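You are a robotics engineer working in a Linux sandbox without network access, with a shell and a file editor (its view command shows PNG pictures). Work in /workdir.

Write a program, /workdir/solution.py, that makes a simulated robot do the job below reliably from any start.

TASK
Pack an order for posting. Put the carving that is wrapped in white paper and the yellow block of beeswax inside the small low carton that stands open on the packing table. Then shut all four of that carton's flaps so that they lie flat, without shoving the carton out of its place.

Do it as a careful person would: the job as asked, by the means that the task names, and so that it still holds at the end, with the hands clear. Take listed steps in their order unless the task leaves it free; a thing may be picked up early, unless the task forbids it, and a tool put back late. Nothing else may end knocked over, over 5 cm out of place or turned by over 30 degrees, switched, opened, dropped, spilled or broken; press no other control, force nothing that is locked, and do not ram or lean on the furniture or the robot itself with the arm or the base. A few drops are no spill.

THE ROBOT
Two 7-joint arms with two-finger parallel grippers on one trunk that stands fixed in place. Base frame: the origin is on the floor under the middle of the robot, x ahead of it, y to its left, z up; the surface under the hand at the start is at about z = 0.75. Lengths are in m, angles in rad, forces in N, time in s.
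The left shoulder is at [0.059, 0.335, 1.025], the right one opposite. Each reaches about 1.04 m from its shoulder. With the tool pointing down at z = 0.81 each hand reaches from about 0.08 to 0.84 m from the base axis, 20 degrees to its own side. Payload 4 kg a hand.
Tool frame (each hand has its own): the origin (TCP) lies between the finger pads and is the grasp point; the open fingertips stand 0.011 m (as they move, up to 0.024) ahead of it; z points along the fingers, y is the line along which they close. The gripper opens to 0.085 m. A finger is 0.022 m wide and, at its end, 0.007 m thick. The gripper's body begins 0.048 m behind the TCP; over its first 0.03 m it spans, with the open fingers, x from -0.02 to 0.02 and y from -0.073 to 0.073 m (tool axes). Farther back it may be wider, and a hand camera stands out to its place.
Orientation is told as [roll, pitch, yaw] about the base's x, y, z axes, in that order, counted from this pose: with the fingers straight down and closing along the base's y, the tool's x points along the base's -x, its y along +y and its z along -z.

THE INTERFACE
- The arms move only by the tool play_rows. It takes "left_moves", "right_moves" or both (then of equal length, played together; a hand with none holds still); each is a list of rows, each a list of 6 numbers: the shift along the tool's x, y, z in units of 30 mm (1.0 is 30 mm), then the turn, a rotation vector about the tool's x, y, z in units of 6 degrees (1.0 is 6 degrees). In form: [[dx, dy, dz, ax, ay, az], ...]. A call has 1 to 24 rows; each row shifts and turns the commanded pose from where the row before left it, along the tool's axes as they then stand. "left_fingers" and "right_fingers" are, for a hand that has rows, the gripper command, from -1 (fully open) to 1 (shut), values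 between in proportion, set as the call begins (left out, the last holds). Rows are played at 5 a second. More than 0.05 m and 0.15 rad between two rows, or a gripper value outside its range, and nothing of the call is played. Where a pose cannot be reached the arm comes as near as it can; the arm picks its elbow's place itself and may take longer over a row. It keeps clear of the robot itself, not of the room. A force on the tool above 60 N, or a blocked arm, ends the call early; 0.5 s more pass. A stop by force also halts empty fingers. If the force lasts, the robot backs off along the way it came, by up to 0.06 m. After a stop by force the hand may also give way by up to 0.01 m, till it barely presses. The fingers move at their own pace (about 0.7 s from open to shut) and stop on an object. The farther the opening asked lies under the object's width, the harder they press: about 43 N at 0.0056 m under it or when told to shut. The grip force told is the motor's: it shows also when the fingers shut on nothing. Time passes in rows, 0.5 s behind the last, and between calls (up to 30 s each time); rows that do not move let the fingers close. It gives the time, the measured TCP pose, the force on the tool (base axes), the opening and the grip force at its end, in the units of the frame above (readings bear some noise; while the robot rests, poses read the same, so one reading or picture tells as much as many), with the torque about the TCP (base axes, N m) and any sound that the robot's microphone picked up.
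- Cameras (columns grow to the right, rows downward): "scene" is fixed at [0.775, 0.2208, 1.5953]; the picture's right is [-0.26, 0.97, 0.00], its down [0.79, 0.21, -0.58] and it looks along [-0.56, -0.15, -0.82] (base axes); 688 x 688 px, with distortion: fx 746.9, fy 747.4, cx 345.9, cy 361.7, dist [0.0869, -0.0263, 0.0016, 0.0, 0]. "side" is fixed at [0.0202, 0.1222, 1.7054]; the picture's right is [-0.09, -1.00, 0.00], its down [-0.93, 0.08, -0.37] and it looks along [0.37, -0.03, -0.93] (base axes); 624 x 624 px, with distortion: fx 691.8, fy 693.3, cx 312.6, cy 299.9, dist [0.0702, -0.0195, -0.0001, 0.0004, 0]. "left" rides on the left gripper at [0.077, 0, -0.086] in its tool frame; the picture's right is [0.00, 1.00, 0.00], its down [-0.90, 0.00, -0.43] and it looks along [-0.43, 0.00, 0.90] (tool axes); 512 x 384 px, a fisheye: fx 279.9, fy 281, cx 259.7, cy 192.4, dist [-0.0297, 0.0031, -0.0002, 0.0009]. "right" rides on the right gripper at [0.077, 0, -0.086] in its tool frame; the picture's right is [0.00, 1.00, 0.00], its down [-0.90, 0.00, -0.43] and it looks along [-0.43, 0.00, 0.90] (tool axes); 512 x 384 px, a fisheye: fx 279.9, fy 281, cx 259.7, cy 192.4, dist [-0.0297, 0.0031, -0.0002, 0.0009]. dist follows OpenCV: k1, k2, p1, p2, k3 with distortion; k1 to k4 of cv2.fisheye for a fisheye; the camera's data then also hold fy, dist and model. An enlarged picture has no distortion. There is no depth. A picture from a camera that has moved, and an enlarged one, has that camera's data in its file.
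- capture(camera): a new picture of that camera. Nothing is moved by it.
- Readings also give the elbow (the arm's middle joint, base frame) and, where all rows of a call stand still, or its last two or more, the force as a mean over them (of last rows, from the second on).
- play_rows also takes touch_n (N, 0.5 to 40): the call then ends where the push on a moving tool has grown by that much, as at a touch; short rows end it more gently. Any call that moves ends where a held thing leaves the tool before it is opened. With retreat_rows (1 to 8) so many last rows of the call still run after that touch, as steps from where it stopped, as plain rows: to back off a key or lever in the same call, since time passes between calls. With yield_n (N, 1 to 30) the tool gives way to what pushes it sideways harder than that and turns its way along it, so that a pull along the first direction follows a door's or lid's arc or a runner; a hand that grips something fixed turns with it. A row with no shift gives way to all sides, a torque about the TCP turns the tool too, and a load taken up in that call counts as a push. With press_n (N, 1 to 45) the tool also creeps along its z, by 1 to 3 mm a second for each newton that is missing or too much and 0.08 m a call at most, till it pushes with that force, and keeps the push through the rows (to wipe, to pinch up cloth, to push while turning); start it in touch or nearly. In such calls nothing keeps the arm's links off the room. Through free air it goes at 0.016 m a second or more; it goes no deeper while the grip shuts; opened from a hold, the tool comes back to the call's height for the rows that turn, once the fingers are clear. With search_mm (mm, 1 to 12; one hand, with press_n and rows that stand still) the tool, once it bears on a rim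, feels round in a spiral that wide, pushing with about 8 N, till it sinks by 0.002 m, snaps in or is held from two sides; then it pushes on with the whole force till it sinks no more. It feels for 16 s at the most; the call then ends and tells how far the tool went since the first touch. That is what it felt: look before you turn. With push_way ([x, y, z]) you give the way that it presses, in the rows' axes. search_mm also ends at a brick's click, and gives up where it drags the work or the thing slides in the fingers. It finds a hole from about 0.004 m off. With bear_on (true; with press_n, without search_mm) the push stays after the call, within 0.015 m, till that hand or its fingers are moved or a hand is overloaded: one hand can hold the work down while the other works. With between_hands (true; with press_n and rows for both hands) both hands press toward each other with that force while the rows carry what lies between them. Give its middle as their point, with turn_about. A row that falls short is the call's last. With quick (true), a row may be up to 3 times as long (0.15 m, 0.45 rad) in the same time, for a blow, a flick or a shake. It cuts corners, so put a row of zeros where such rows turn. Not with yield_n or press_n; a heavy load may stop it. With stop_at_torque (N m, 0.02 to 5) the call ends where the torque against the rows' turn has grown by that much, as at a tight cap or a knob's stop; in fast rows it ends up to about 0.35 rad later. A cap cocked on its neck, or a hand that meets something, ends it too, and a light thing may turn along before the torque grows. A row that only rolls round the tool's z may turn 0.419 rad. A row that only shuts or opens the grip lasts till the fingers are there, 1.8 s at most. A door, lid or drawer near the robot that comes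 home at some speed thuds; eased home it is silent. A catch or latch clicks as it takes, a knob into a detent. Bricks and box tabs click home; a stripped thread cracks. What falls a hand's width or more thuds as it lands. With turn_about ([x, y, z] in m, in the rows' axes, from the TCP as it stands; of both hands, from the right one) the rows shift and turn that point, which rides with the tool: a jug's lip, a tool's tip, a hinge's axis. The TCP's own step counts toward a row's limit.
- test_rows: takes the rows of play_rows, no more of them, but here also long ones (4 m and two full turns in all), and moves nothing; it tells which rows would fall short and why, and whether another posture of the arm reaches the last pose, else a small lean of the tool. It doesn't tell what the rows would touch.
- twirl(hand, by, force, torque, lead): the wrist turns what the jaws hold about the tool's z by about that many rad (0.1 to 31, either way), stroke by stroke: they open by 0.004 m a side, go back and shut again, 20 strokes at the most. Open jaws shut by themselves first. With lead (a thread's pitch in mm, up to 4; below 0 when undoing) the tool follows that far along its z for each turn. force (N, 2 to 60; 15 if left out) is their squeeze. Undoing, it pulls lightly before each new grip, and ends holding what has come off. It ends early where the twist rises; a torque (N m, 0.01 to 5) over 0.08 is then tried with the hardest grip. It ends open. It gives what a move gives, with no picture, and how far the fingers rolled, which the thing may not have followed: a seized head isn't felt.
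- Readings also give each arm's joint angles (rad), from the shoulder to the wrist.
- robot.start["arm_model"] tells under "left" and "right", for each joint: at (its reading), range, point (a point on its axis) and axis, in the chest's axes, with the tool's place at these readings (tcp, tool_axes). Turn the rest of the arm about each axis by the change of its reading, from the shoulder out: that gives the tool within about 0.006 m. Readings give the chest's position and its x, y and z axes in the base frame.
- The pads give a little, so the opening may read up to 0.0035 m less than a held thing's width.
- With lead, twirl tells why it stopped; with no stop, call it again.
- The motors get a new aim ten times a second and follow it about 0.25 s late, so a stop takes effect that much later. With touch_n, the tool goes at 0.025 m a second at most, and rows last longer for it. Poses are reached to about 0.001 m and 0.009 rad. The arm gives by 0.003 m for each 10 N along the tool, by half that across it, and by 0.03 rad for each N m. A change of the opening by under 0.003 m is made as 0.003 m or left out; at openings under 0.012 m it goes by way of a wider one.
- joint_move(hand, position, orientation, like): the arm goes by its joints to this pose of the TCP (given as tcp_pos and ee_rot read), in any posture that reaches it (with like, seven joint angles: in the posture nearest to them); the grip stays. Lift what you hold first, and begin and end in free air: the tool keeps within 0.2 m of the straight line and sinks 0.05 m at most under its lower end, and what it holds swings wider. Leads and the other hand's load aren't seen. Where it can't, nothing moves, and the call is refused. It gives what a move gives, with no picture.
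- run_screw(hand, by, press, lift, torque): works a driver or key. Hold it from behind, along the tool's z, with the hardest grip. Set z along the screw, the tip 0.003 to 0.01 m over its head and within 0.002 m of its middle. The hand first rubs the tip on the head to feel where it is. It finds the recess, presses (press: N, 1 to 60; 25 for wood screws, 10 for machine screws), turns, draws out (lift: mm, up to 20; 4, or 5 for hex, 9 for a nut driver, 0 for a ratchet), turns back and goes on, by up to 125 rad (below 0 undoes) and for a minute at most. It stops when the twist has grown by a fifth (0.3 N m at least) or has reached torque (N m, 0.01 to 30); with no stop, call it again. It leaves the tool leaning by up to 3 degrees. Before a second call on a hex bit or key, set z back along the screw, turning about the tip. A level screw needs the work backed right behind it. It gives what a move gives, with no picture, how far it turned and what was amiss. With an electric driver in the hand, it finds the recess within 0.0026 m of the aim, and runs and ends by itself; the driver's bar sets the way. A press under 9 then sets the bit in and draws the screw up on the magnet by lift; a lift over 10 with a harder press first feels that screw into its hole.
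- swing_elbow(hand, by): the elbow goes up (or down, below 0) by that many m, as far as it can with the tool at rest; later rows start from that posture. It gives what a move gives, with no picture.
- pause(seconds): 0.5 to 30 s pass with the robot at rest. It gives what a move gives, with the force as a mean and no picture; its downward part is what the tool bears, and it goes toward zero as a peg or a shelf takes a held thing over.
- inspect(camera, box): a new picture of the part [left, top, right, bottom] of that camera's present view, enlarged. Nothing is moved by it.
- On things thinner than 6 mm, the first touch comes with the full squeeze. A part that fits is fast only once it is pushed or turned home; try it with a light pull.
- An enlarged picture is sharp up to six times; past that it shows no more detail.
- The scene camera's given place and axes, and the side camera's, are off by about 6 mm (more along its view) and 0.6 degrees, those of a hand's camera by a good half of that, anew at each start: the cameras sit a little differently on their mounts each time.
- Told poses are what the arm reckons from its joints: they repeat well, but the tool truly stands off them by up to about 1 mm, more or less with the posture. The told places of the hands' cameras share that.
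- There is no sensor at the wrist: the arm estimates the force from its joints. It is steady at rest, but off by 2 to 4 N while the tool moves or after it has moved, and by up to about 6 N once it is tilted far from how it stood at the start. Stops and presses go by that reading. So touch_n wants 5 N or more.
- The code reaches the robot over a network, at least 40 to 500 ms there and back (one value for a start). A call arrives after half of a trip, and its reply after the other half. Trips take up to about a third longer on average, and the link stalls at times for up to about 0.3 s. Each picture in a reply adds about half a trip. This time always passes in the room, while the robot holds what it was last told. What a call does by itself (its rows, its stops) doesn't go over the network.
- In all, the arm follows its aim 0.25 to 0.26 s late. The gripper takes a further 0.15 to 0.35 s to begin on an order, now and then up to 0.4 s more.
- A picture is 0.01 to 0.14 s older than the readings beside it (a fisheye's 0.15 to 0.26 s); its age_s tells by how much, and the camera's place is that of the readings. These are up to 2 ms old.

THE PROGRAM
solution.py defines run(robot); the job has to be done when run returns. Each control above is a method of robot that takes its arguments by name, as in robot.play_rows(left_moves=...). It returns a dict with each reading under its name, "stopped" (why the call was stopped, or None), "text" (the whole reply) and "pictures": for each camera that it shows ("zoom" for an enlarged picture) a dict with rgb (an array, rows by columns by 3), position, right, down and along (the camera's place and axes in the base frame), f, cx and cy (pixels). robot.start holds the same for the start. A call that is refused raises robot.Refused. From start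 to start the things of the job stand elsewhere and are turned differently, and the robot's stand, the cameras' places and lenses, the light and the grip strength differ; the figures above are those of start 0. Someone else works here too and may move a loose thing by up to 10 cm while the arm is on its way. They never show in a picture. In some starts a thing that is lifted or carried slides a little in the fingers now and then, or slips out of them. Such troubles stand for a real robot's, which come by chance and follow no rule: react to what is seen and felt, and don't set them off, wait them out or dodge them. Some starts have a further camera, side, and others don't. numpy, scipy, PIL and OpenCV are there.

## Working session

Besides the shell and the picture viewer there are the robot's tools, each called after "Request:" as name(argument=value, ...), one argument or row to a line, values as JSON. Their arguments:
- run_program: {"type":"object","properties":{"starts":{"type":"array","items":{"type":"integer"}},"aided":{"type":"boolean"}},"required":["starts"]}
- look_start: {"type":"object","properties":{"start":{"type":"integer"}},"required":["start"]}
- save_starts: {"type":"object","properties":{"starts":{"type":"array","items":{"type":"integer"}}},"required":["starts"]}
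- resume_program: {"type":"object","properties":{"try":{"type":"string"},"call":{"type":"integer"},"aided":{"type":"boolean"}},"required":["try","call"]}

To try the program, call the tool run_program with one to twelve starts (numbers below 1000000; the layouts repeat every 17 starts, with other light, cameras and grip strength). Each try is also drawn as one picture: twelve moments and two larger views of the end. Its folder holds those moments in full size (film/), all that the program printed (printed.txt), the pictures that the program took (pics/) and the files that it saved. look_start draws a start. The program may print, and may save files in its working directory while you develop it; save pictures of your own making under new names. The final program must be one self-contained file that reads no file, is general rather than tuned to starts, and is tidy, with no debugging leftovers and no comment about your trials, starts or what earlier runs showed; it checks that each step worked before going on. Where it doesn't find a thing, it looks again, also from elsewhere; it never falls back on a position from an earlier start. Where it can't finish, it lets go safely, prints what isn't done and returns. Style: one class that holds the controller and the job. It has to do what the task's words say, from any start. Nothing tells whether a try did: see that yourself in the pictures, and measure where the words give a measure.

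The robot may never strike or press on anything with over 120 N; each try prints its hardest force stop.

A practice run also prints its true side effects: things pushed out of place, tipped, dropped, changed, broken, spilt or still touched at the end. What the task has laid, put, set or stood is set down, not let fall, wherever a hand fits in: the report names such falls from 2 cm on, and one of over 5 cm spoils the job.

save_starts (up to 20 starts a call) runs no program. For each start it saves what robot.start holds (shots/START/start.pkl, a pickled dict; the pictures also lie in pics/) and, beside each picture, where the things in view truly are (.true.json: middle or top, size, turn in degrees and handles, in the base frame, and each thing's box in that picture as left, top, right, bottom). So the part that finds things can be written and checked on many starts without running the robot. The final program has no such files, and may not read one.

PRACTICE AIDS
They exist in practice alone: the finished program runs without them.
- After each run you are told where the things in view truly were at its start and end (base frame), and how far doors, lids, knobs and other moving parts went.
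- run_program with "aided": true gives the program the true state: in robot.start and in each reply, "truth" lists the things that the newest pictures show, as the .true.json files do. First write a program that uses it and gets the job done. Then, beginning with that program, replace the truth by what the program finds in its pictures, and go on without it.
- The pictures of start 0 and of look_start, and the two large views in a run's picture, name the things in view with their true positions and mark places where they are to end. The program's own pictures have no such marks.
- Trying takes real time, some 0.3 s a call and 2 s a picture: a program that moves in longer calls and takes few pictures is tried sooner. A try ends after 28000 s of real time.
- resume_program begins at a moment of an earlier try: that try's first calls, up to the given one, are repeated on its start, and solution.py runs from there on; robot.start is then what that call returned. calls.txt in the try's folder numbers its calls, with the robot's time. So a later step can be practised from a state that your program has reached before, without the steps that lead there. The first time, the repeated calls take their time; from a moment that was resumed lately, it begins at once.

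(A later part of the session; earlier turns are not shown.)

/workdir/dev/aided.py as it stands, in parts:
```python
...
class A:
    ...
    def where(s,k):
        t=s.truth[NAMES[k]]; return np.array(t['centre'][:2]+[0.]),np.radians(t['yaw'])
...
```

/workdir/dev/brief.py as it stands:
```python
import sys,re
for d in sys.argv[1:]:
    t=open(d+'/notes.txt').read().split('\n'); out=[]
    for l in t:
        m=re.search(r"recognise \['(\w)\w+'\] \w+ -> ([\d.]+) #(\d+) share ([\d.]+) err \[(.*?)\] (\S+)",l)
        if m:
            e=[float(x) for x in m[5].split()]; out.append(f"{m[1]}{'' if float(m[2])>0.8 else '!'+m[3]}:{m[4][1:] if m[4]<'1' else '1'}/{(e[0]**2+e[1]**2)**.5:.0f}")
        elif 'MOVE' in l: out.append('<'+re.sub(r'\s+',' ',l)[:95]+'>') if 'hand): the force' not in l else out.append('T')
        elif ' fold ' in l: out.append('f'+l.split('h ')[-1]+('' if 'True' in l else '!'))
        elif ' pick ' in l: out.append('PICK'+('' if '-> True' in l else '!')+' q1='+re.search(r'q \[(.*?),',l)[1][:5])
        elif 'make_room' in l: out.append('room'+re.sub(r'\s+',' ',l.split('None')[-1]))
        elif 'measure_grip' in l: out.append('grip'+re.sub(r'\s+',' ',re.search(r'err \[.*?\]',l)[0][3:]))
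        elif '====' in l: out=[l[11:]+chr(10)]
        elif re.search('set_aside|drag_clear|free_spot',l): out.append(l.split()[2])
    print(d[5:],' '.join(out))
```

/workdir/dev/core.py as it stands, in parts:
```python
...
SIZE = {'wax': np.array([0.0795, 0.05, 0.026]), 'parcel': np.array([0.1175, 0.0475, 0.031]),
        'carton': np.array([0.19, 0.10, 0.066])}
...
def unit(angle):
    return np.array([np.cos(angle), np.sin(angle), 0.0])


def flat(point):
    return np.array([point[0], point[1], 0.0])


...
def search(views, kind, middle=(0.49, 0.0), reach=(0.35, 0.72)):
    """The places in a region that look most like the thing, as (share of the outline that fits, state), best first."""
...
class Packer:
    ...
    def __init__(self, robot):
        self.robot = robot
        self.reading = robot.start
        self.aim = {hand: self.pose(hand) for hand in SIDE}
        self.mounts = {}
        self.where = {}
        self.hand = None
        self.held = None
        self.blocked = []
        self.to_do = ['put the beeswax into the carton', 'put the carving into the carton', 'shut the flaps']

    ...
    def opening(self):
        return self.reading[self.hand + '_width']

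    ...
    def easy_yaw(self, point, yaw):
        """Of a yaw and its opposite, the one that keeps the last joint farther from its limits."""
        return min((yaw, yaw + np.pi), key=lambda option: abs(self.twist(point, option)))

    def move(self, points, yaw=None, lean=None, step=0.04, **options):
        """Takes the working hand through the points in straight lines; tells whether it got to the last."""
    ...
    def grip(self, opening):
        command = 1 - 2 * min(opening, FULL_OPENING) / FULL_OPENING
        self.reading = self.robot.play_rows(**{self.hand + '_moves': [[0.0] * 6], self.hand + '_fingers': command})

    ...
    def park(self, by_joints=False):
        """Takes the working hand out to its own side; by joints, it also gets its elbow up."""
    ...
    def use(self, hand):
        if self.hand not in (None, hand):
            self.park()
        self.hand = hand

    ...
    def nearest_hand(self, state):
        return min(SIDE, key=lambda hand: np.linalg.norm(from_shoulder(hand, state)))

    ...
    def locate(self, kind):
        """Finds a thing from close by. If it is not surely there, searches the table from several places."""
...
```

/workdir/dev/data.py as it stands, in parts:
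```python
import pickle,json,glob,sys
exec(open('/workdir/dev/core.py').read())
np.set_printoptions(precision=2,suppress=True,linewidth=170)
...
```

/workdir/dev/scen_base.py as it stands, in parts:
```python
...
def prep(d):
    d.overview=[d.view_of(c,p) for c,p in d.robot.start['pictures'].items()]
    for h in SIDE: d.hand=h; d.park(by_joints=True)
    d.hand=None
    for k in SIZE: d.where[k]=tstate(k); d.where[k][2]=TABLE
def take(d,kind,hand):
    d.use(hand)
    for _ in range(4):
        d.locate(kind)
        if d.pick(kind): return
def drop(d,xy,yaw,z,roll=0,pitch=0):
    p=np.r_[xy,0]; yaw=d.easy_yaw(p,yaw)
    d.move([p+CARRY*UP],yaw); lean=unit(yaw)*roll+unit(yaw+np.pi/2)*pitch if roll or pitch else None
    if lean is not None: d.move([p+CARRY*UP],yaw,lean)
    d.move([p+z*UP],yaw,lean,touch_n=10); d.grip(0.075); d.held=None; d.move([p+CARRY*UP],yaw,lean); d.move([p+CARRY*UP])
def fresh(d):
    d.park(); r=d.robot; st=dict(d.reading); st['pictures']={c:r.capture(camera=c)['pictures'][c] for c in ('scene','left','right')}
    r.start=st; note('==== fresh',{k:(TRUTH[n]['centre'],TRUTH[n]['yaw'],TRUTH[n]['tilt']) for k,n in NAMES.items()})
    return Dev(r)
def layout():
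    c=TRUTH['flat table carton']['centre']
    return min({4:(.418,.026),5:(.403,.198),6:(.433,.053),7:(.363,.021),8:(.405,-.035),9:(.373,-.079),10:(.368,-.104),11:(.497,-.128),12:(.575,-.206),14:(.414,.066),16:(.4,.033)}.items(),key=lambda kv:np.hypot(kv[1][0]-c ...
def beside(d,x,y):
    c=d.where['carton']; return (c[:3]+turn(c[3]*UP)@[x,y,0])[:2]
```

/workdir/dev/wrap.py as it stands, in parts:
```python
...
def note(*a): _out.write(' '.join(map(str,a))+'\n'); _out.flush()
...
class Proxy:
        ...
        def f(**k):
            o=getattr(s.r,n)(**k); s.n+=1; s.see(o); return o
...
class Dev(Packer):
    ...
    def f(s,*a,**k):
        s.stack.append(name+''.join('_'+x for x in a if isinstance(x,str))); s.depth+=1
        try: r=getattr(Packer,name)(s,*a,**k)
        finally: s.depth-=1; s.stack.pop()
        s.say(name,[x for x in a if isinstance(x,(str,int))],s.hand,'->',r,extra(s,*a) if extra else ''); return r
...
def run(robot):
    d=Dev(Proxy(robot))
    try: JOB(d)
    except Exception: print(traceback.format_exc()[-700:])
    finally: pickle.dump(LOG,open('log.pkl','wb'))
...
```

Request:
run_program(
  starts=[41,26,31,33],
  aided=true,
)

```text
start 41: the program ran to its end; ended at 288 s after 132 calls; force stops 0; side effects: none; picture: runs/014_start41/film.png
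truly, at the start (base frame, m): carving wrapped in paper middle [0.444, -0.294, 0.766], turned -72.0 degrees; flat table carton top [0.363, 0.021, 0.753], turned 153.0 degrees; beeswax block middle [0.43, 0.238, 0.762], turned -97.0 degrees; flat table carton first short flap middle [0.455, -0.026, 0.841], turned to 110.0 degrees (shut 0.0, open 110.0); flat table carton second short flap middle [0.271, 0.068, 0.841], turned to 110.0 degrees (shut 0.0, open 110.0); flat table carton front long flap middle [0.39, 0.073, 0.846], turned to 110.0 degrees (shut 0.0, open 110.0); flat table carton back long flap middle [0.336, -0.031, 0.846], turned to 110.0 degrees (shut 0.0, open 110.0); tall table carton first short flap middle [0.67, 0.337, 0.894], turned to -0.0 degrees (shut 0.0, open 110.0); tall table carton back long flap middle [0.663, 0.392, 0.899], turned to -0.0 degrees (shut 0.0, open 110.0); tall table carton front long flap middle [0.719, 0.361, 0.899], turned to -0.0 degrees (shut 0.0, open 110.0); tall table carton second short flap middle [0.712, 0.416, 0.894], turned to -0.0 degrees (shut 0.0, open 110.0); dark red pen middle [0.677, 0.163, 0.757], turned 78.0 degrees; flat table carton middle [0.363, 0.021, 0.783], turned 153.0 degrees; tall table carton middle [0.691, 0.376, 0.821], turned 62.0 degrees
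truly, at the end (base frame, m): carving wrapped in paper middle [0.386, 0.01, 0.77], turned -28.0 degrees; flat table carton top [0.363, 0.021, 0.753], turned 153.0 degrees; beeswax block middle [0.304, 0.052, 0.766], turned -116.0 degrees; flat table carton first short flap middle [0.426, -0.011, 0.818], turned to -0.0 degrees (shut 0.0, open 110.0); flat table carton second short flap middle [0.3, 0.054, 0.818], turned to -0.0 degrees (shut 0.0, open 110.0); flat table carton front long flap middle [0.375, 0.044, 0.823], turned to -0.0 degrees (shut 0.0, open 110.0); flat table carton back long flap middle [0.351, -0.002, 0.823], turned to -0.0 degrees (shut 0.0, open 110.0); tall table carton back long flap middle [0.663, 0.392, 0.899], turned to -0.0 degrees (shut 0.0, open 110.0); tall table carton first short flap middle [0.67, 0.337, 0.894], turned to -0.0 degrees (shut 0.0, open 110.0); tall table carton front long flap middle [0.719, 0.361, 0.899], turned to -0.0 degrees (shut 0.0, open 110.0); tall table carton middle [0.691, 0.376, 0.821], turned 62.0 degrees
truly, parts that move: flat table carton first short flap turns from 0 (shut) to 110 (open) degrees: 110 at the start, -0 to 110 on the way, -0 at the end; flat table carton second short flap turns from 0 (shut) to 110 (open) degrees: 110 at the start, -0 to 110 on the way, -0 at the end; flat table carton front long flap turns from 0 (shut) to 110 (open) degrees: 110 at the start, -0 to 150.8 on the way, -0 at the end; flat table carton back long flap turns from 0 (shut) to 110 (open) degrees: 110 at the start, -0 to 150.1 on the way, -0 at the end; tall table carton first short flap turns from 0 (shut) to 110 (open) degrees: -0 at the start, -0 to -0 on the way, -0 at the end; tall table carton back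 long flap turns from 0 (shut) to 110 (open) degrees: -0 at the start, -0 to -0 on the way, -0 at the end; tall table carton front long flap turns from 0 (shut) to 110 (open) degrees: -0 at the start, -0 to -0 on the way, -0 at the end; tall table carton second short flap turns from 0 (shut) to 110 (open) degrees: -0 at the start, -0 to -0 on the way, -0 at the end
The beeswax and the carving are in the carton, and its four flaps are shut.

start 26: the program ran to its end; ended at 273 s after 126 calls; force stops 0; side effects: none; picture: runs/014_start26/film.png
truly, at the start (base frame, m): carving wrapped in paper middle [0.396, -0.323, 0.766], turned 27.0 degrees; flat table carton top [0.373, -0.079, 0.753], turned -14.0 degrees; beeswax block middle [0.364, 0.305, 0.762], turned 124.0 degrees; flat table carton first short flap middle [0.273, -0.054, 0.841], turned to 110.0 degrees (shut 0.0, open 110.0); flat table carton second short flap middle [0.473, -0.104, 0.841], turned to 110.0 degrees (shut 0.0, open 110.0); flat table carton front long flap middle [0.359, -0.135, 0.846], turned to 110.0 degrees (shut 0.0, open 110.0); flat table carton back long flap middle [0.387, -0.022, 0.846], turned to 110.0 degrees (shut 0.0, open 110.0); tall table carton first short flap middle [0.67, 0.287, 0.894], turned to -0.0 degrees (shut 0.0, open 110.0); tall table carton back long flap middle [0.663, 0.342, 0.899], turned to -0.0 degrees (shut 0.0, open 110.0); tall table carton front long flap middle [0.719, 0.311, 0.899], turned to -0.0 degrees (shut 0.0, open 110.0); dark red pen middle [0.677, 0.113, 0.757], turned 78.0 degrees; flat table carton middle [0.373, -0.079, 0.783], turned -14.0 degrees; tall table carton second short flap middle [0.712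, 0.366, 0.894], turned to -0.0 degrees (shut 0.0, open 110.0); tall table carton middle [0.691, 0.326, 0.821], turned 62.0 degrees; white wrapping sheet middle [0.797, -0.069, 0.751], its own corners [[0.867, -0.308, 0.751], [0.986, 0.095, 0.751], [0.727, 0.171, 0.752], [0.608, -0.232, 0.75]], 100% lying open; white wrapping sheet middle [0.806, -0.078, 0.751], its own corners [[0.886, -0.314, 0.751], [0.988, 0.094, 0.751], [0.726, 0.159, 0.751], [0.624, -0.249, 0.75]], 100% lying open
truly, at the end (base frame, m): carving wrapped in paper middle [0.402, -0.072, 0.77], turned -13.0 degrees; flat table carton top [0.379, -0.064, 0.753], turned -14.0 degrees; beeswax block middle [0.314, -0.048, 0.766], turned 76.0 degrees; flat table carton first short flap middle [0.31, -0.047, 0.818], turned to -0.0 degrees (shut 0.0, open 110.0); flat table carton second short flap middle [0.447, -0.082, 0.818], turned to -0.0 degrees (shut 0.0, open 110.0); flat table carton front long flap middle [0.372, -0.09, 0.823], turned to -0.0 degrees (shut 0.0, open 110.0); flat table carton back long flap middle [0.385, -0.039, 0.823], turned to -0.0 degrees (shut 0.0, open 110.0); tall table carton back long flap middle [0.663, 0.342, 0.899], turned to -0.0 degrees (shut 0.0, open 110.0); tall table carton second short flap middle [0.712, 0.366, 0.894], turned to -0.0 degrees (shut 0.0, open 110.0); tall table carton first short flap middle [0.67, 0.287, 0.894], turned to -0.0 degrees (shut 0.0, open 110.0); tall table carton front long flap middle [0.719, 0.311, 0.899], turned to -0.0 degrees (shut 0.0, open 110.0)
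truly, parts that move: flat table carton first short flap turns from 0 (shut) to 110 (open) degrees: 110 at the start, -0 to 110 on the way, -0 at the end; flat table carton second short flap turns from 0 (shut) to 110 (open) degrees: 110 at the start, -0 to 112.4 on the way, -0 at the end; flat table carton front long flap turns from 0 (shut) to 110 (open) degrees: 110 at the start, -0 to 155.3 on the way, -0 at the end; flat table carton back long flap turns from 0 (shut) to 110 (open) degrees: 110 at the start, -0 to 150.7 on the way, -0 at the end; tall table carton first short flap turns from 0 (shut) to 110 (open) degrees: -0 at the start, -0 to -0 on the way, -0 at the end; tall table carton back long flap turns from 0 (shut) to 110 (open) degrees: -0 at the start, -0 to -0 on the way, -0 at the end; tall table carton front long flap turns from 0 (shut) to 110 (open) degrees: -0 at the start, -0 to -0 on the way, -0 at the end; tall table carton second short flap turns from 0 (shut) to 110 (open) degrees: -0 at the start, -0 to -0 on the way, -0 at the end
The beeswax and the carving are in the carton, and its four flaps are shut.

start 31: the program ran to its end; ended at 234 s after 96 calls; force stops 0; side effects: small carton was pushed out of place; small carton is still touched; beeswax block was let fall 3 cm into its place; picture: runs/014_start31/film.png
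truly, at the start (base frame, m): carving wrapped in paper middle [0.509, -0.16, 0.766], turned -47.0 degrees; flat table carton top [0.414, 0.066, 0.753], turned 4.0 degrees; beeswax block middle [0.41, 0.464, 0.762], turned -94.0 degrees; flat table carton first short flap middle [0.311, 0.058, 0.841], turned to 110.0 degrees (shut 0.0, open 110.0); flat table carton second short flap middle [0.517, 0.074, 0.841], turned to 110.0 degrees (shut 0.0, open 110.0); flat table carton front long flap middle [0.418, 0.008, 0.846], turned to 110.0 degrees (shut 0.0, open 110.0); flat table carton back long flap middle [0.41, 0.124, 0.846], turned to 110.0 degrees (shut 0.0, open 110.0); flat table carton middle [0.414, 0.066, 0.783], turned 4.0 degrees; tall table carton back long flap middle [0.713, 0.391, 0.899], turned to -0.0 degrees (shut 0.0, open 110.0); tall table carton first short flap middle [0.72, 0.337, 0.894], turned to -0.0 degrees (shut 0.0, open 110.0); tall table carton front long flap middle [0.769, 0.361, 0.899], turned to -0.0 degrees (shut 0.0, open 110.0); tall table carton second short flap middle [0.762, 0.415, 0.894], turned to -0.0 degrees (shut 0.0, open 110.0); tall table carton middle [0.741, 0.376, 0.821], turned 61.0 degrees
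truly, at the end (base frame, m): carving wrapped in paper middle [0.509, -0.16, 0.766], turned -47.0 degrees; flat table carton top [0.407, 0.546, 1.033], turned 20.0 degrees; beeswax block middle [0.424, 0.553, 1.048], turned -149.0 degrees; flat table carton first short flap middle [0.301, 0.506, 1.109], turned to 111.1 degrees (shut 0.0, open 110.0); flat table carton second short flap middle [0.495, 0.577, 1.131], turned to 110.8 degrees (shut 0.0, open 110.0); flat table carton front long flap middle [0.421, 0.479, 1.119], turned to 133.3 degrees (shut 0.0, open 110.0); flat table carton back long flap middle [0.375, 0.604, 1.12], turned to 134.2 degrees (shut 0.0, open 110.0); flat table carton middle [0.404, 0.544, 1.063], turned 20.0 degrees; tall table carton back long flap middle [0.713, 0.391, 0.899], turned to -0.0 degrees (shut 0.0, open 110.0); tall table carton first short flap middle [0.72, 0.337, 0.894], turned to -0.0 degrees (shut 0.0, open 110.0); tall table carton second short flap middle [0.762, 0.415, 0.894], turned to -0.0 degrees (shut 0.0, open 110.0); tall table carton front long flap middle [0.769, 0.361, 0.899], turned to -0.0 degrees (shut 0.0, open 110.0)
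truly, parts that move: flat table carton first short flap turns from 0 (shut) to 110 (open) degrees: 110 at the start, 110 to 111.1 on the way, 111.1 at the end; flat table carton second short flap turns from 0 (shut) to 110 (open) degrees: 110 at the start, 110 to 110.8 on the way, 110.8 at the end; flat table carton front long flap turns from 0 (shut) to 110 (open) degrees: 110 at the start, 110 to 133.3 on the way, 133.3 at the end; flat table carton back long flap turns from 0 (shut) to 110 (open) degrees: 110 at the start, 110 to 134.2 on the way, 134.2 at the end; tall table carton back long flap turns from 0 (shut) to 110 (open) degrees: -0 at the start, -0 to -0 on the way, -0 at the end; tall table carton first short flap turns from 0 (shut) to 110 (open) degrees: -0 at the start, -0 to -0 on the way, -0 at the end; tall table carton front long flap turns from 0 (shut) to 110 (open) degrees: -0 at the start, -0 to -0 on the way, -0 at the end; tall table carton second short flap turns from 0 (shut) to 110 (open) degrees: -0 at the start, -0 to -0 on the way, -0 at the end
Stopped: the carton was not found. Not done: put the beeswax into the carton; put the carving into the carton; shut the flaps.

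start 33: the program ran to its end; ended at 253 s after 127 calls; force stops 0; side effects: none; picture: runs/014_start33/film.png
truly, at the start (base frame, m): carving wrapped in paper middle [0.365, -0.29, 0.766], turned 128.0 degrees; flat table carton top [0.4, 0.033, 0.753], turned 22.0 degrees; beeswax block middle [0.36, 0.253, 0.762], turned 173.0 degrees; flat table carton first short flap middle [0.304, -0.005, 0.841], turned to 110.0 degrees (shut 0.0, open 110.0); flat table carton second short flap middle [0.496, 0.071, 0.841], turned to 110.0 degrees (shut 0.0, open 110.0); flat table carton front long flap middle [0.421, -0.021, 0.846], turned to 110.0 degrees (shut 0.0, open 110.0); flat table carton back long flap middle [0.379, 0.087, 0.846], turned to 110.0 degrees (shut 0.0, open 110.0); tall table carton first short flap middle [0.62, 0.237, 0.894], turned to -0.0 degrees (shut 0.0, open 110.0); tall table carton back long flap middle [0.613, 0.291, 0.899], turned to -0.0 degrees (shut 0.0, open 110.0); tall table carton front long flap middle [0.669, 0.261, 0.899], turned to -0.0 degrees (shut 0.0, open 110.0); tall table carton second short flap middle [0.662, 0.315, 0.894], turned to -0.0 degrees (shut 0.0, open 110.0); flat table carton middle [0.4, 0.033, 0.783], turned 22.0 degrees; tall table carton middle [0.641, 0.276, 0.821], turned 61.0 degrees; white wrapping sheet middle [0.747, -0.119, 0.751], its own corners [[0.817, -0.359, 0.751], [0.936, 0.044, 0.751], [0.677, 0.121, 0.752], [0.558, -0.282, 0.75]], 100% lying open; white wrapping sheet middle [0.756, -0.128, 0.751], its own corners [[0.836, -0.364, 0.751], [0.938, 0.043, 0.751], [0.676, 0.108, 0.751], [0.574, -0.299, 0.75]], 100% lying open; white wrapping sheet middle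 [0.765, -0.122, 0.75], its own corners [[0.855, -0.355, 0.75], [0.939, 0.057, 0.75], [0.675, 0.111, 0.75], [0.591, -0.301, 0.75]], 100% lying open
truly, at the end (base frame, m): carving wrapped in paper middle [0.425, 0.043, 0.77], turned -158.0 degrees; flat table carton top [0.4, 0.034, 0.753], turned 21.0 degrees; beeswax block middle [0.339, 0.011, 0.766], turned 112.0 degrees; flat table carton first short flap middle [0.334, 0.008, 0.818], turned to -0.0 degrees (shut 0.0, open 110.0); flat table carton second short flap middle [0.466, 0.06, 0.818], turned to -0.0 degrees (shut 0.0, open 110.0); flat table carton front long flap middle [0.41, 0.01, 0.823], turned to -0.0 degrees (shut 0.0, open 110.0); flat table carton back long flap middle [0.391, 0.058, 0.823], turned to -0.0 degrees (shut 0.0, open 110.0); tall table carton back long flap middle [0.613, 0.291, 0.899], turned to -0.0 degrees (shut 0.0, open 110.0); tall table carton second short flap middle [0.662, 0.315, 0.894], turned to -0.0 degrees (shut 0.0, open 110.0); tall table carton first short flap middle [0.62, 0.237, 0.894], turned to -0.0 degrees (shut 0.0, open 110.0); tall table carton front long flap middle [0.669, 0.261, 0.899], turned to -0.0 degrees (shut 0.0, open 110.0); pale pink wrapping sheet middle [0.682, -0.48, 0.755], its own corners [[0.803, -0.549, 0.751], [0.793, -0.393, 0.763], [0.562, -0.411, 0.758], [0.572, -0.565, 0.756]], 100% lying open; pale pink wrapping sheet middle [0.704, -0.511, 0.764], its own corners [[0.769, -0.635, 0.764], [0.795, -0.407, 0.776], [0.638, -0.388, 0.781], [0.613, -0.615, 0.75]], 100% lying open
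truly, parts that move: flat table carton first short flap turns from 0 (shut) to 110 (open) degrees: 110 at the start, -0 to 110 on the way, -0 at the end; flat table carton second short flap turns from 0 (shut) to 110 (open) degrees: 110 at the start, -0 to 110 on the way, -0 at the end; flat table carton front long flap turns from 0 (shut) to 110 (open) degrees: 110 at the start, -0 to 155.5 on the way, -0 at the end; flat table carton back long flap turns from 0 (shut) to 110 (open) degrees: 110 at the start, -0 to 152.9 on the way, -0 at the end; tall table carton first short flap turns from 0 (shut) to 110 (open) degrees: -0 at the start, -0 to -0 on the way, -0 at the end; tall table carton back long flap turns from 0 (shut) to 110 (open) degrees: -0 at the start, -0 to -0 on the way, -0 at the end; tall table carton front long flap turns from 0 (shut) to 110 (open) degrees: -0 at the start, -0 to -0 on the way, -0 at the end; tall table carton second short flap turns from 0 (shut) to 110 (open) degrees: -0 at the start, -0 to -0 on the way, -0 at the end
The beeswax and the carving are in the carton, and its four flaps are shut.
```

```bash
cd /workdir; python3 dev/brief.py runs/014_*
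```

```text
014_start26 {'wax': ([0.364, 0.305, 0.762], 124.0, 0), 'parcel': ([0.396, -0.323, 0.766], 27.0, 0), 'carton': ([0.375, -0.064, 0.783], -14.0, 0)}
 c:.61/5 w:1/2 w:1/0 PICK q1=-0.64 grip [-0.1 1. -0.2] w:.84/1 w:.84/1 room [65. 40.] c:.99/4 p!18:.57/269 p!19:.63/269 p!20:.45/271 p!24:1/2 p:1/1 p:.92/2 PICK q1=-0.24 grip [ 1. -0.7 0.6] p:.96/1 c:.59/2 T f1.8 T f2.0 T f1.9 T f1.6
014_start31 {'wax': ([0.422, 0.551, 1.05], -149.0, 2), 'parcel': ([0.509, -0.16, 0.766], -47.0, 0), 'carton': ([0.402, 0.543, 1.065], 20.0, 2)}
 c!12:.47/80 c!13:.51/51 c!14:.14/20 c!15:.09/20 c!19:.51/80 c!20:.07/4 c!21:.47/29 c!22:.12/18 c!23:.12/18 c!24:.11/19 c!28:.07/19 c!29:.06/19 c!30:.15/18 c!31:.11/18 c!32:.09/18 c!33:.48/49 c!37:.51/60 c!38:.49/62 c!39:.51/59 c!40:.49/51 c!41:.18/16 c!42:.04/17
014_start33 
 c:.92/5 p!20:.00/622 p!21:.49/402 p!22:.02/402 p:.99/3 c:.92/2 p:.99/2 p:.92/2 PICK q1=-0.44 grip [ 0.6 -0.8 -0. ] p:.99/2 c:.79/2 T f1.7 T f1.7 T f1.7 T f1.5
014_start41 {'wax': ([0.45, 0.307, 0.762], 0.0, 0), 'parcel': ([0.45, -0.256, 0.766], 0.0, 0), 'carton': ([0.363, 0.021, 0.783], 153.0, 0)}
 c:.98/2 w:1/1 w!16:1/21 PICK! q1=-0.28 c:.95/1 w:1/1 w:1/2 PICK q1=-0.56 grip [0.5 0.4 1.1] w:.89/1 w:.87/1 room [65.4 40. ] c:.97/3 p:1/2 p:.89/1 PICK q1=0.176 grip [0.6 0.8 1.1] p:.86/2 c:.95/2 T f1.8 T f1.7 T f1.8 T f1.4
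```

```bash
cd /workdir; sed -i 's/d.grip(0.075); d.held=None; d.move(\[p+CARRY/d.grip(0.058); d.held=None; d.move([p+CARRY/' dev/scen_base.py; cat > solution.py <<'E'
exec(open('/workdir/dev/scen_base.py').read())
def JOB(d):
    prep(d); n=layout(); c=d.where['carton']
    if n==7:
        d.use('left'); d.locate('wax'); s=d.where['wax']; p=flat(s); yaw=d.easy_yaw(s,s[3]+np.pi/2); ax=unit(yaw+np.pi/2)
        d.grip(0.085); d.move([p+0.9*UP],yaw,ax*1.0); d.move([p+0.772*UP],yaw,ax*1.0,touch_n=12); d.grip(0); note('w',d.opening())
        d.move([p+0.9*UP],yaw,ax*1.0); d.move([p+0.9*UP],yaw,-ax*0.57); d.move([p+0.777*UP],yaw,-ax*0.57,touch_n=12); d.grip(0.085); d.move([p+0.9*UP],yaw,-ax*0.57); d.move([p+0.945*UP])
    if n==14:
        take(d,'wax','left'); drop(d,beside(d,0.02,0),c[3]+0.15,0.82); d.park()
    if n==16:
        d.use('right'); f=fresh(d); orig=f.put_in; done=[]
        def hook(kind):
            if not done:
                done.append(1); held=f.held; f.held=None; f.hand='right'; f.grip(0); a=np.r_[beside(f,0.0,-0.1),0]; b=np.r_[beside(f,0.0,0.0),0]
                a=np.r_[beside(f,0.03,0.0),0]; b=a+np.array([0.04,-0.09,0]); f.move([a+CARRY*UP],f.easy_yaw(a,c[3]+np.pi/2)); f.move([a+0.81*UP]); f.move([b+0.81*UP],step=0.01); f.move([b+0.81*UP+[0,0.015,0]]); f.park(); f.hand='left'; f.held=held; note('==== carton moved')
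            orig(kind)
        f.put_in=hook; return f.run()
    if n==10:
        take(d,'wax','left'); drop(d,beside(d,0.0,0.06),c[3]+1.2,0.945); d.park()
    fresh(d).run()
E
```

```text
(no output)
```

Request:
run_program(
  starts=[41,31,33,27],
  aided=true,
)

```text
start 41: the program ran to its end; ended at 227 s after 102 calls; force stops 0; side effects: none; picture: runs/015_start41/film.png
truly, at the start (base frame, m): carving wrapped in paper middle [0.444, -0.294, 0.766], turned -72.0 degrees; flat table carton top [0.363, 0.021, 0.753], turned 153.0 degrees; beeswax block middle [0.43, 0.238, 0.762], turned -97.0 degrees; flat table carton first short flap middle [0.455, -0.026, 0.841], turned to 110.0 degrees (shut 0.0, open 110.0); flat table carton second short flap middle [0.271, 0.068, 0.841], turned to 110.0 degrees (shut 0.0, open 110.0); flat table carton front long flap middle [0.39, 0.073, 0.846], turned to 110.0 degrees (shut 0.0, open 110.0); flat table carton back long flap middle [0.336, -0.031, 0.846], turned to 110.0 degrees (shut 0.0, open 110.0); tall table carton first short flap middle [0.67, 0.337, 0.894], turned to -0.0 degrees (shut 0.0, open 110.0); tall table carton back long flap middle [0.663, 0.392, 0.899], turned to -0.0 degrees (shut 0.0, open 110.0); tall table carton front long flap middle [0.719, 0.361, 0.899], turned to -0.0 degrees (shut 0.0, open 110.0); tall table carton second short flap middle [0.712, 0.416, 0.894], turned to -0.0 degrees (shut 0.0, open 110.0); dark red pen middle [0.677, 0.163, 0.757], turned 78.0 degrees; flat table carton middle [0.363, 0.021, 0.783], turned 153.0 degrees; tall table carton middle [0.691, 0.376, 0.821], turned 62.0 degrees
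truly, at the end (base frame, m): carving wrapped in paper middle [0.386, 0.01, 0.77], turned -28.0 degrees; flat table carton top [0.363, 0.022, 0.753], turned 153.0 degrees; beeswax block middle [0.304, 0.052, 0.766], turned -117.0 degrees; flat table carton first short flap middle [0.426, -0.011, 0.818], turned to -0.0 degrees (shut 0.0, open 110.0); flat table carton second short flap middle [0.3, 0.054, 0.818], turned to -0.0 degrees (shut 0.0, open 110.0); flat table carton front long flap middle [0.375, 0.045, 0.823], turned to -0.0 degrees (shut 0.0, open 110.0); flat table carton back long flap middle [0.351, -0.002, 0.823], turned to -0.0 degrees (shut 0.0, open 110.0); tall table carton back long flap middle [0.663, 0.392, 0.899], turned to -0.0 degrees (shut 0.0, open 110.0); tall table carton first short flap middle [0.67, 0.337, 0.894], turned to -0.0 degrees (shut 0.0, open 110.0); tall table carton front long flap middle [0.719, 0.361, 0.899], turned to -0.0 degrees (shut 0.0, open 110.0); tall table carton middle [0.691, 0.376, 0.821], turned 62.0 degrees
truly, parts that move: flat table carton first short flap turns from 0 (shut) to 110 (open) degrees: 110 at the start, -0 to 110 on the way, -0 at the end; flat table carton second short flap turns from 0 (shut) to 110 (open) degrees: 110 at the start, -0 to 110 on the way, -0 at the end; flat table carton front long flap turns from 0 (shut) to 110 (open) degrees: 110 at the start, -0 to 154.2 on the way, -0 at the end; flat table carton back long flap turns from 0 (shut) to 110 (open) degrees: 110 at the start, -0 to 152.1 on the way, -0 at the end; tall table carton first short flap turns from 0 (shut) to 110 (open) degrees: -0 at the start, -0 to -0 on the way, -0 at the end; tall table carton back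 long flap turns from 0 (shut) to 110 (open) degrees: -0 at the start, -0 to -0 on the way, -0 at the end; tall table carton front long flap turns from 0 (shut) to 110 (open) degrees: -0 at the start, -0 to -0 on the way, -0 at the end; tall table carton second short flap turns from 0 (shut) to 110 (open) degrees: -0 at the start, -0 to -0 on the way, -0 at the end
The beeswax and the carving are in the carton, and its four flaps are shut.

start 31: the program ran to its end; ended at 62 s after 25 calls; force stops 0; side effects: beeswax block was let fall 3 cm into its place; picture: runs/015_start31/film.png
truly, at the start (base frame, m): carving wrapped in paper middle [0.509, -0.16, 0.766], turned -47.0 degrees; flat table carton top [0.414, 0.066, 0.753], turned 4.0 degrees; beeswax block middle [0.41, 0.464, 0.762], turned -94.0 degrees; flat table carton first short flap middle [0.311, 0.058, 0.841], turned to 110.0 degrees (shut 0.0, open 110.0); flat table carton second short flap middle [0.517, 0.074, 0.841], turned to 110.0 degrees (shut 0.0, open 110.0); flat table carton front long flap middle [0.418, 0.008, 0.846], turned to 110.0 degrees (shut 0.0, open 110.0); flat table carton back long flap middle [0.41, 0.124, 0.846], turned to 110.0 degrees (shut 0.0, open 110.0); flat table carton middle [0.414, 0.066, 0.783], turned 4.0 degrees; tall table carton back long flap middle [0.713, 0.391, 0.899], turned to -0.0 degrees (shut 0.0, open 110.0); tall table carton first short flap middle [0.72, 0.337, 0.894], turned to -0.0 degrees (shut 0.0, open 110.0); tall table carton front long flap middle [0.769, 0.361, 0.899], turned to -0.0 degrees (shut 0.0, open 110.0); tall table carton second short flap middle [0.762, 0.415, 0.894], turned to -0.0 degrees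 (shut 0.0, open 110.0); tall table carton middle [0.741, 0.376, 0.821], turned 61.0 degrees
truly, at the end (base frame, m): carving wrapped in paper middle [0.509, -0.16, 0.766], turned -47.0 degrees; flat table carton top [0.414, 0.066, 0.753], turned 4.0 degrees; beeswax block middle [0.435, 0.068, 0.766], turned -168.0 degrees; flat table carton first short flap middle [0.311, 0.058, 0.841], turned to 110.0 degrees (shut 0.0, open 110.0); flat table carton second short flap middle [0.517, 0.074, 0.841], turned to 110.0 degrees (shut 0.0, open 110.0); flat table carton front long flap middle [0.419, 0.005, 0.844], turned to 117.9 degrees (shut 0.0, open 110.0); flat table carton back long flap middle [0.409, 0.128, 0.844], turned to 119.9 degrees (shut 0.0, open 110.0); tall table carton back long flap middle [0.713, 0.391, 0.899], turned to -0.0 degrees (shut 0.0, open 110.0); tall table carton second short flap middle [0.762, 0.415, 0.894], turned to -0.0 degrees (shut 0.0, open 110.0); tall table carton first short flap middle [0.72, 0.337, 0.894], turned to -0.0 degrees (shut 0.0, open 110.0); tall table carton front long flap middle [0.769, 0.361, 0.899], turned to -0.0 degrees (shut 0.0, open 110.0)
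truly, parts that move: flat table carton first short flap turns from 0 (shut) to 110 (open) degrees: 110 at the start, 110 to 110 on the way, 110 at the end; flat table carton second short flap turns from 0 (shut) to 110 (open) degrees: 110 at the start, 110 to 110 on the way, 110 at the end; flat table carton front long flap turns from 0 (shut) to 110 (open) degrees: 110 at the start, 110 to 117.9 on the way, 117.9 at the end; flat table carton back long flap turns from 0 (shut) to 110 (open) degrees: 110 at the start, 110 to 119.9 on the way, 119.9 at the end; tall table carton back long flap turns from 0 (shut) to 110 (open) degrees: -0 at the start, -0 to -0 on the way, -0 at the end; tall table carton first short flap turns from 0 (shut) to 110 (open) degrees: -0 at the start, -0 to -0 on the way, -0 at the end; tall table carton front long flap turns from 0 (shut) to 110 (open) degrees: -0 at the start, -0 to -0 on the way, -0 at the end; tall table carton second short flap turns from 0 (shut) to 110 (open) degrees: -0 at the start, -0 to -0 on the way, -0 at the end
Traceback (most recent call last):
  File "<string>", line 56, in run
  File "solution.py", line 20, in JOB
    fresh(d).run()
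    ~~~~~~~~~~~~^^
  File "<string>", line 841, in run
  File "<string>", line 831, in do_job
  File "<string>", line 724, in pack
  File "<string>", line 436, in reaches
  File "<string>", line 79, in least_lean
  File "<string>", line 70, in from_shoulder
KeyError: None

start 33: the program ran to its end; ended at 210 s after 103 calls; force stops 0; side effects: small carton was pushed out of place; picture: runs/015_start33/film.png
truly, at the start (base frame, m): carving wrapped in paper middle [0.365, -0.29, 0.766], turned 128.0 degrees; flat table carton top [0.4, 0.033, 0.753], turned 22.0 degrees; beeswax block middle [0.36, 0.253, 0.762], turned 173.0 degrees; flat table carton first short flap middle [0.304, -0.005, 0.841], turned to 110.0 degrees (shut 0.0, open 110.0); flat table carton second short flap middle [0.496, 0.071, 0.841], turned to 110.0 degrees (shut 0.0, open 110.0); flat table carton front long flap middle [0.421, -0.021, 0.846], turned to 110.0 degrees (shut 0.0, open 110.0); flat table carton back long flap middle [0.379, 0.087, 0.846], turned to 110.0 degrees (shut 0.0, open 110.0); tall table carton first short flap middle [0.62, 0.237, 0.894], turned to -0.0 degrees (shut 0.0, open 110.0); tall table carton back long flap middle [0.613, 0.291, 0.899], turned to -0.0 degrees (shut 0.0, open 110.0); tall table carton front long flap middle [0.669, 0.261, 0.899], turned to -0.0 degrees (shut 0.0, open 110.0); tall table carton second short flap middle [0.662, 0.315, 0.894], turned to -0.0 degrees (shut 0.0, open 110.0); flat table carton middle [0.4, 0.033, 0.783], turned 22.0 degrees; tall table carton middle [0.641, 0.276, 0.821], turned 61.0 degrees; white wrapping sheet middle [0.747, -0.119, 0.751], its own corners [[0.817, -0.359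, 0.751], [0.936, 0.044, 0.751], [0.677, 0.121, 0.752], [0.558, -0.282, 0.75]], 100% lying open; white wrapping sheet middle [0.756, -0.128, 0.751], its own corners [[0.836, -0.364, 0.751], [0.938, 0.043, 0.751], [0.676, 0.108, 0.751], [0.574, -0.299, 0.75]], 100% lying open; white wrapping sheet middle [0.765, -0.122, 0.75], its own corners [[0.855, -0.355, 0.75], [0.939, 0.057, 0.75], [0.675, 0.111, 0.75], [0.591, -0.301, 0.75]], 100% lying open
truly, at the end (base frame, m): carving wrapped in paper middle [0.456, -0.014, 0.77], turned -167.0 degrees; flat table carton top [0.431, -0.022, 0.753], turned 13.0 degrees; beeswax block middle [0.368, -0.036, 0.766], turned 103.0 degrees; flat table carton first short flap middle [0.362, -0.038, 0.818], turned to -0.0 degrees (shut 0.0, open 110.0); flat table carton second short flap middle [0.5, -0.005, 0.818], turned to -0.0 degrees (shut 0.0, open 110.0); flat table carton front long flap middle [0.437, -0.047, 0.823], turned to -0.0 degrees (shut 0.0, open 110.0); flat table carton back long flap middle [0.425, 0.004, 0.823], turned to -0.0 degrees (shut 0.0, open 110.0); tall table carton back long flap middle [0.613, 0.291, 0.899], turned to -0.0 degrees (shut 0.0, open 110.0); tall table carton second short flap middle [0.662, 0.315, 0.894], turned to -0.0 degrees (shut 0.0, open 110.0); tall table carton first short flap middle [0.62, 0.237, 0.894], turned to -0.0 degrees (shut 0.0, open 110.0); tall table carton front long flap middle [0.669, 0.261, 0.899], turned to -0.0 degrees (shut 0.0, open 110.0); pale pink wrapping sheet middle [0.682, -0.48, 0.755], its own corners [[0.803, -0.549, 0.751], [0.793, -0.393, 0.763], [0.562, -0.411, 0.758], [0.572, -0.565, 0.756]], 100% lying open; pale pink wrapping sheet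 middle [0.704, -0.511, 0.764], its own corners [[0.769, -0.635, 0.764], [0.795, -0.407, 0.776], [0.638, -0.388, 0.781], [0.613, -0.615, 0.75]], 100% lying open
truly, parts that move: flat table carton first short flap turns from 0 (shut) to 110 (open) degrees: 110 at the start, -0 to 110.1 on the way, -0 at the end; flat table carton second short flap turns from 0 (shut) to 110 (open) degrees: 110 at the start, -0 to 110 on the way, -0 at the end; flat table carton front long flap turns from 0 (shut) to 110 (open) degrees: 110 at the start, -0 to 146.1 on the way, -0 at the end; flat table carton back long flap turns from 0 (shut) to 110 (open) degrees: 110 at the start, -0 to 153.8 on the way, -0 at the end; tall table carton first short flap turns from 0 (shut) to 110 (open) degrees: -0 at the start, -0 to -0 on the way, -0 at the end; tall table carton back long flap turns from 0 (shut) to 110 (open) degrees: -0 at the start, -0 to -0 on the way, -0 at the end; tall table carton front long flap turns from 0 (shut) to 110 (open) degrees: -0 at the start, -0 to -0 on the way, -0 at the end; tall table carton second short flap turns from 0 (shut) to 110 (open) degrees: -0 at the start, -0 to -0 on the way, -0 at the end
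The beeswax and the carving are in the carton, and its four flaps are shut.

start 27: the program ran to its end; ended at 256 s after 123 calls; force stops 0; side effects: none; picture: runs/015_start27/film.png
truly, at the start (base frame, m): carving wrapped in paper middle [0.516, -0.259, 0.766], turned 53.0 degrees; flat table carton top [0.368, -0.104, 0.753], turned -90.0 degrees; beeswax block middle [0.308, 0.333, 0.762], turned 73.0 degrees; flat table carton first short flap middle [0.367, -0.001, 0.841], turned to 110.0 degrees (shut 0.0, open 110.0); flat table carton second short flap middle [0.369, -0.207, 0.841], turned to 110.0 degrees (shut 0.0, open 110.0); flat table carton front long flap middle [0.31, -0.104, 0.846], turned to 110.0 degrees (shut 0.0, open 110.0); flat table carton back long flap middle [0.426, -0.104, 0.846], turned to 110.0 degrees (shut 0.0, open 110.0); flat table carton middle [0.368, -0.104, 0.783], turned -90.0 degrees; pale pink wrapping sheet middle [0.732, -0.38, 0.755], its own corners [[0.853, -0.448, 0.751], [0.843, -0.292, 0.763], [0.613, -0.311, 0.758], [0.623, -0.465, 0.756]], 100% lying open; tall table carton first short flap middle [0.67, 0.337, 0.894], turned to -0.0 degrees (shut 0.0, open 110.0); pale pink wrapping sheet middle [0.754, -0.41, 0.764], its own corners [[0.819, -0.535, 0.764], [0.845, -0.306, 0.776], [0.688, -0.288, 0.781], [0.663, -0.515, 0.75]], 100% lying open; dark red pen middle [0.677, 0.163, 0.757], turned 78.0 degrees; tall table carton back long flap middle [0.663, 0.392, 0.899], turned to -0.0 degrees (shut 0.0, open 110.0); tall table carton front long flap middle [0.719, 0.361, 0.899], turned to -0.0 degrees (shut 0.0, open 110.0); pale pink wrapping sheet middle [0.816, -0.412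, 0.753], its own corners [[0.888, -0.531, 0.75], [0.896, -0.301, 0.767], [0.743, -0.293, 0.75], [0.734, -0.524, 0.75]], 100% lying open
truly, at the end (base frame, m): carving wrapped in paper middle [0.366, -0.078, 0.77], turned 91.0 degrees; flat table carton top [0.367, -0.104, 0.753], turned -89.0 degrees; beeswax block middle [0.368, -0.168, 0.766], turned 1.0 degrees; flat table carton first short flap middle [0.367, -0.033, 0.818], turned to -0.0 degrees (shut 0.0, open 110.0); flat table carton second short flap middle [0.368, -0.175, 0.818], turned to -0.0 degrees (shut 0.0, open 110.0); flat table carton front long flap middle [0.341, -0.104, 0.823], turned to -0.0 degrees (shut 0.0, open 110.0); flat table carton back long flap middle [0.436, -0.103, 0.808], turned to 218.1 degrees (shut 0.0, open 110.0); tall table carton back long flap middle [0.663, 0.392, 0.899], turned to -0.0 degrees (shut 0.0, open 110.0); tall table carton second short flap middle [0.712, 0.416, 0.894], turned to -0.0 degrees (shut 0.0, open 110.0); tall table carton first short flap middle [0.67, 0.337, 0.894], turned to -0.0 degrees (shut 0.0, open 110.0); tall table carton front long flap middle [0.719, 0.361, 0.899], turned to -0.0 degrees (shut 0.0, open 110.0); tall table carton middle [0.691, 0.376, 0.821], turned 62.0 degrees
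truly, parts that move: flat table carton first short flap turns from 0 (shut) to 110 (open) degrees: 110 at the start, -0 to 110 on the way, -0 at the end; flat table carton second short flap turns from 0 (shut) to 110 (open) degrees: 110 at the start, -0 to 110.1 on the way, -0 at the end; flat table carton front long flap turns from 0 (shut) to 110 (open) degrees: 110 at the start, -0 to 153 on the way, -0 at the end; flat table carton back long flap turns from 0 (shut) to 110 (open) degrees: 110 at the start, 110 to 218.1 on the way, 218.1 at the end; tall table carton first short flap turns from 0 (shut) to 110 (open) degrees: -0 at the start, -0 to -0 on the way, -0 at the end; tall table carton back long flap turns from 0 (shut) to 110 (open) degrees: -0 at the start, -0 to -0 on the way, -0 at the end; tall table carton front long flap turns from 0 (shut) to 110 (open) degrees: -0 at the start, -0 to -0 on the way, -0 at the end; tall table carton second short flap turns from 0 (shut) to 110 (open) degrees: -0 at the start, -0 to -0 on the way, -0 at the end
Stopped: a flap does not lie flat. Not done: shut the flaps.
```

```bash
cd /workdir; python3 dev/brief.py runs/015_*
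```

```text
015_start27 {'wax': ([0.42, -0.104, 0.838], -27.0, 8), 'parcel': ([0.516, -0.259, 0.766], 53.0, 0), 'carton': ([0.368, -0.104, 0.783], -90.0, 0)}
 c!12:.76/3 w!13:1/1 w:1/0 w:1/1 PICK q1=0.414 grip [-0.5 -0.6 0.7] w:1/1 w:.90/1 room [65. 39.6] c:.85/2 p:1/1 p:.93/1 PICK q1=-0.07 grip [0.6 1.1 0.2] p:1/2 c:.85/2 T f1.9 T f1.8 f-4.6! T f1.7 f-3.5! f-3.5!
015_start31 {'wax': ([0.435, 0.068, 0.766], -168.0, 0), 'parcel': ([0.509, -0.16, 0.766], -47.0, 0), 'carton': ([0.414, 0.066, 0.783], 4.0, 0)}

015_start33  moved
 c!14:.83/2 c:.85/2 grip [ 0.5 -1.9 1.6] w:.85/0 w:.89/2 room [64.6 39.3] c:.92/5 p:1/1 p:.91/1 PICK q1=0.291 grip [-1.6 -0.6 0.8] p:1/1 c:.87/2 T f1.9 T f2.0 T f1.7 T f1.8
015_start41 {'wax': ([0.431, 0.245, 0.762], -97.0, 0), 'parcel': ([0.444, -0.294, 0.766], -72.0, 0), 'carton': ([0.363, 0.021, 0.783], 153.0, 0)}
 c:.98/1 w:1/1 w:1/2 PICK q1=-0.52 grip [-0.1 -0.2 0.8] w:.92/1 w:.83/1 room [66.8 41.5] c:.92/3 p:1/2 p:.95/2 PICK q1=0.295 grip [-0.1 0.2 1.4] p:.86/2 c:.96/2 T f1.9 T f1.9 T f1.9 T f1.5
```

```bash
cd /workdir; head -8 runs/015_start41/notes.txt | cut -c1-220; python3 - <<'E'
s=open('dev/core.py').read()
def rep(a,b):
    global s
    assert s.count(a)==1,(a,s.count(a))
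    s=s.replace(a,b)
rep("        if self.hand not in (None, hand):","        if self.hand != hand:")
rep("""        self.hand = None
        for kind in SIZE:
            self.where[kind] = search(self.overview, kind)[0][1]
""","""        self.where = {kind: search(self.overview, kind)[0][1] for kind in SIZE}
        self.hand = self.nearest_hand(self.where['carton'])
""")
rep("        self.hand = None\n","        self.hand = 'left'\n        self.overview = []\n")
open('dev/core.py','w').write(s)
E
sed -i '/^    d.hand=None$/d' dev/scen_base.py; wc -l dev/core.py
```

```text
  4  20.1   recognise ['wax'] left -> 0.9696969985961914 #4 share 0.98 err [-0.4 -0.2  0. ] 0.6 tilt 0
  4  20.1  locate ['wax'] left -> None 
  6  27.2  MOVE short [0.43, 0.238, 0.9] [ 1.1 -0.6 20.7] None [-1.8, -0.2, -0.1] ([-0.298, 0.18, -0.742, 2.532, 2.135, 0.344, -1.827], ['left hand out of reach, approached as far as the arm can: row 14 (row 14: joint 4 
  7  28.3  MOVE short [0.43, 0.238, 0.772] [  1.2  -0.7 147.9] None [-3.0, -0.2, -0.5] ([-0.476, 0.243, -0.981, 2.529, 2.019, 0.436, -1.723], ['left hand out of reach, approached as far as the arm can: row 1 (row 1: join
w 0.0
  9  31.3  MOVE short [0.43, 0.238, 0.9] [ 1.1  0.1 19.7] None [-1.3, 0.4, -1.9] ([-0.571, 0.286, -1.103, 2.531, 1.99, 0.489, -1.688], ['left hand out of reach, approached as far as the arm can: row 1 (row 1: joint 4 at 
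 11  40.5  MOVE short [0.43, 0.238, 0.777] [ 0.3 -0.9 23.9] stopped in row 4 (left hand): the force  [1.8, 1.5, 3.8] 
==== fresh {'wax': ([0.431, 0.245, 0.762], -97.0, 0), 'parcel': ([0.444, -0.294, 0.766], -72.0, 0), 'carton': ([0.363, 0.021, 0.783], 153.0, 0)}
852 dev/core.py
```

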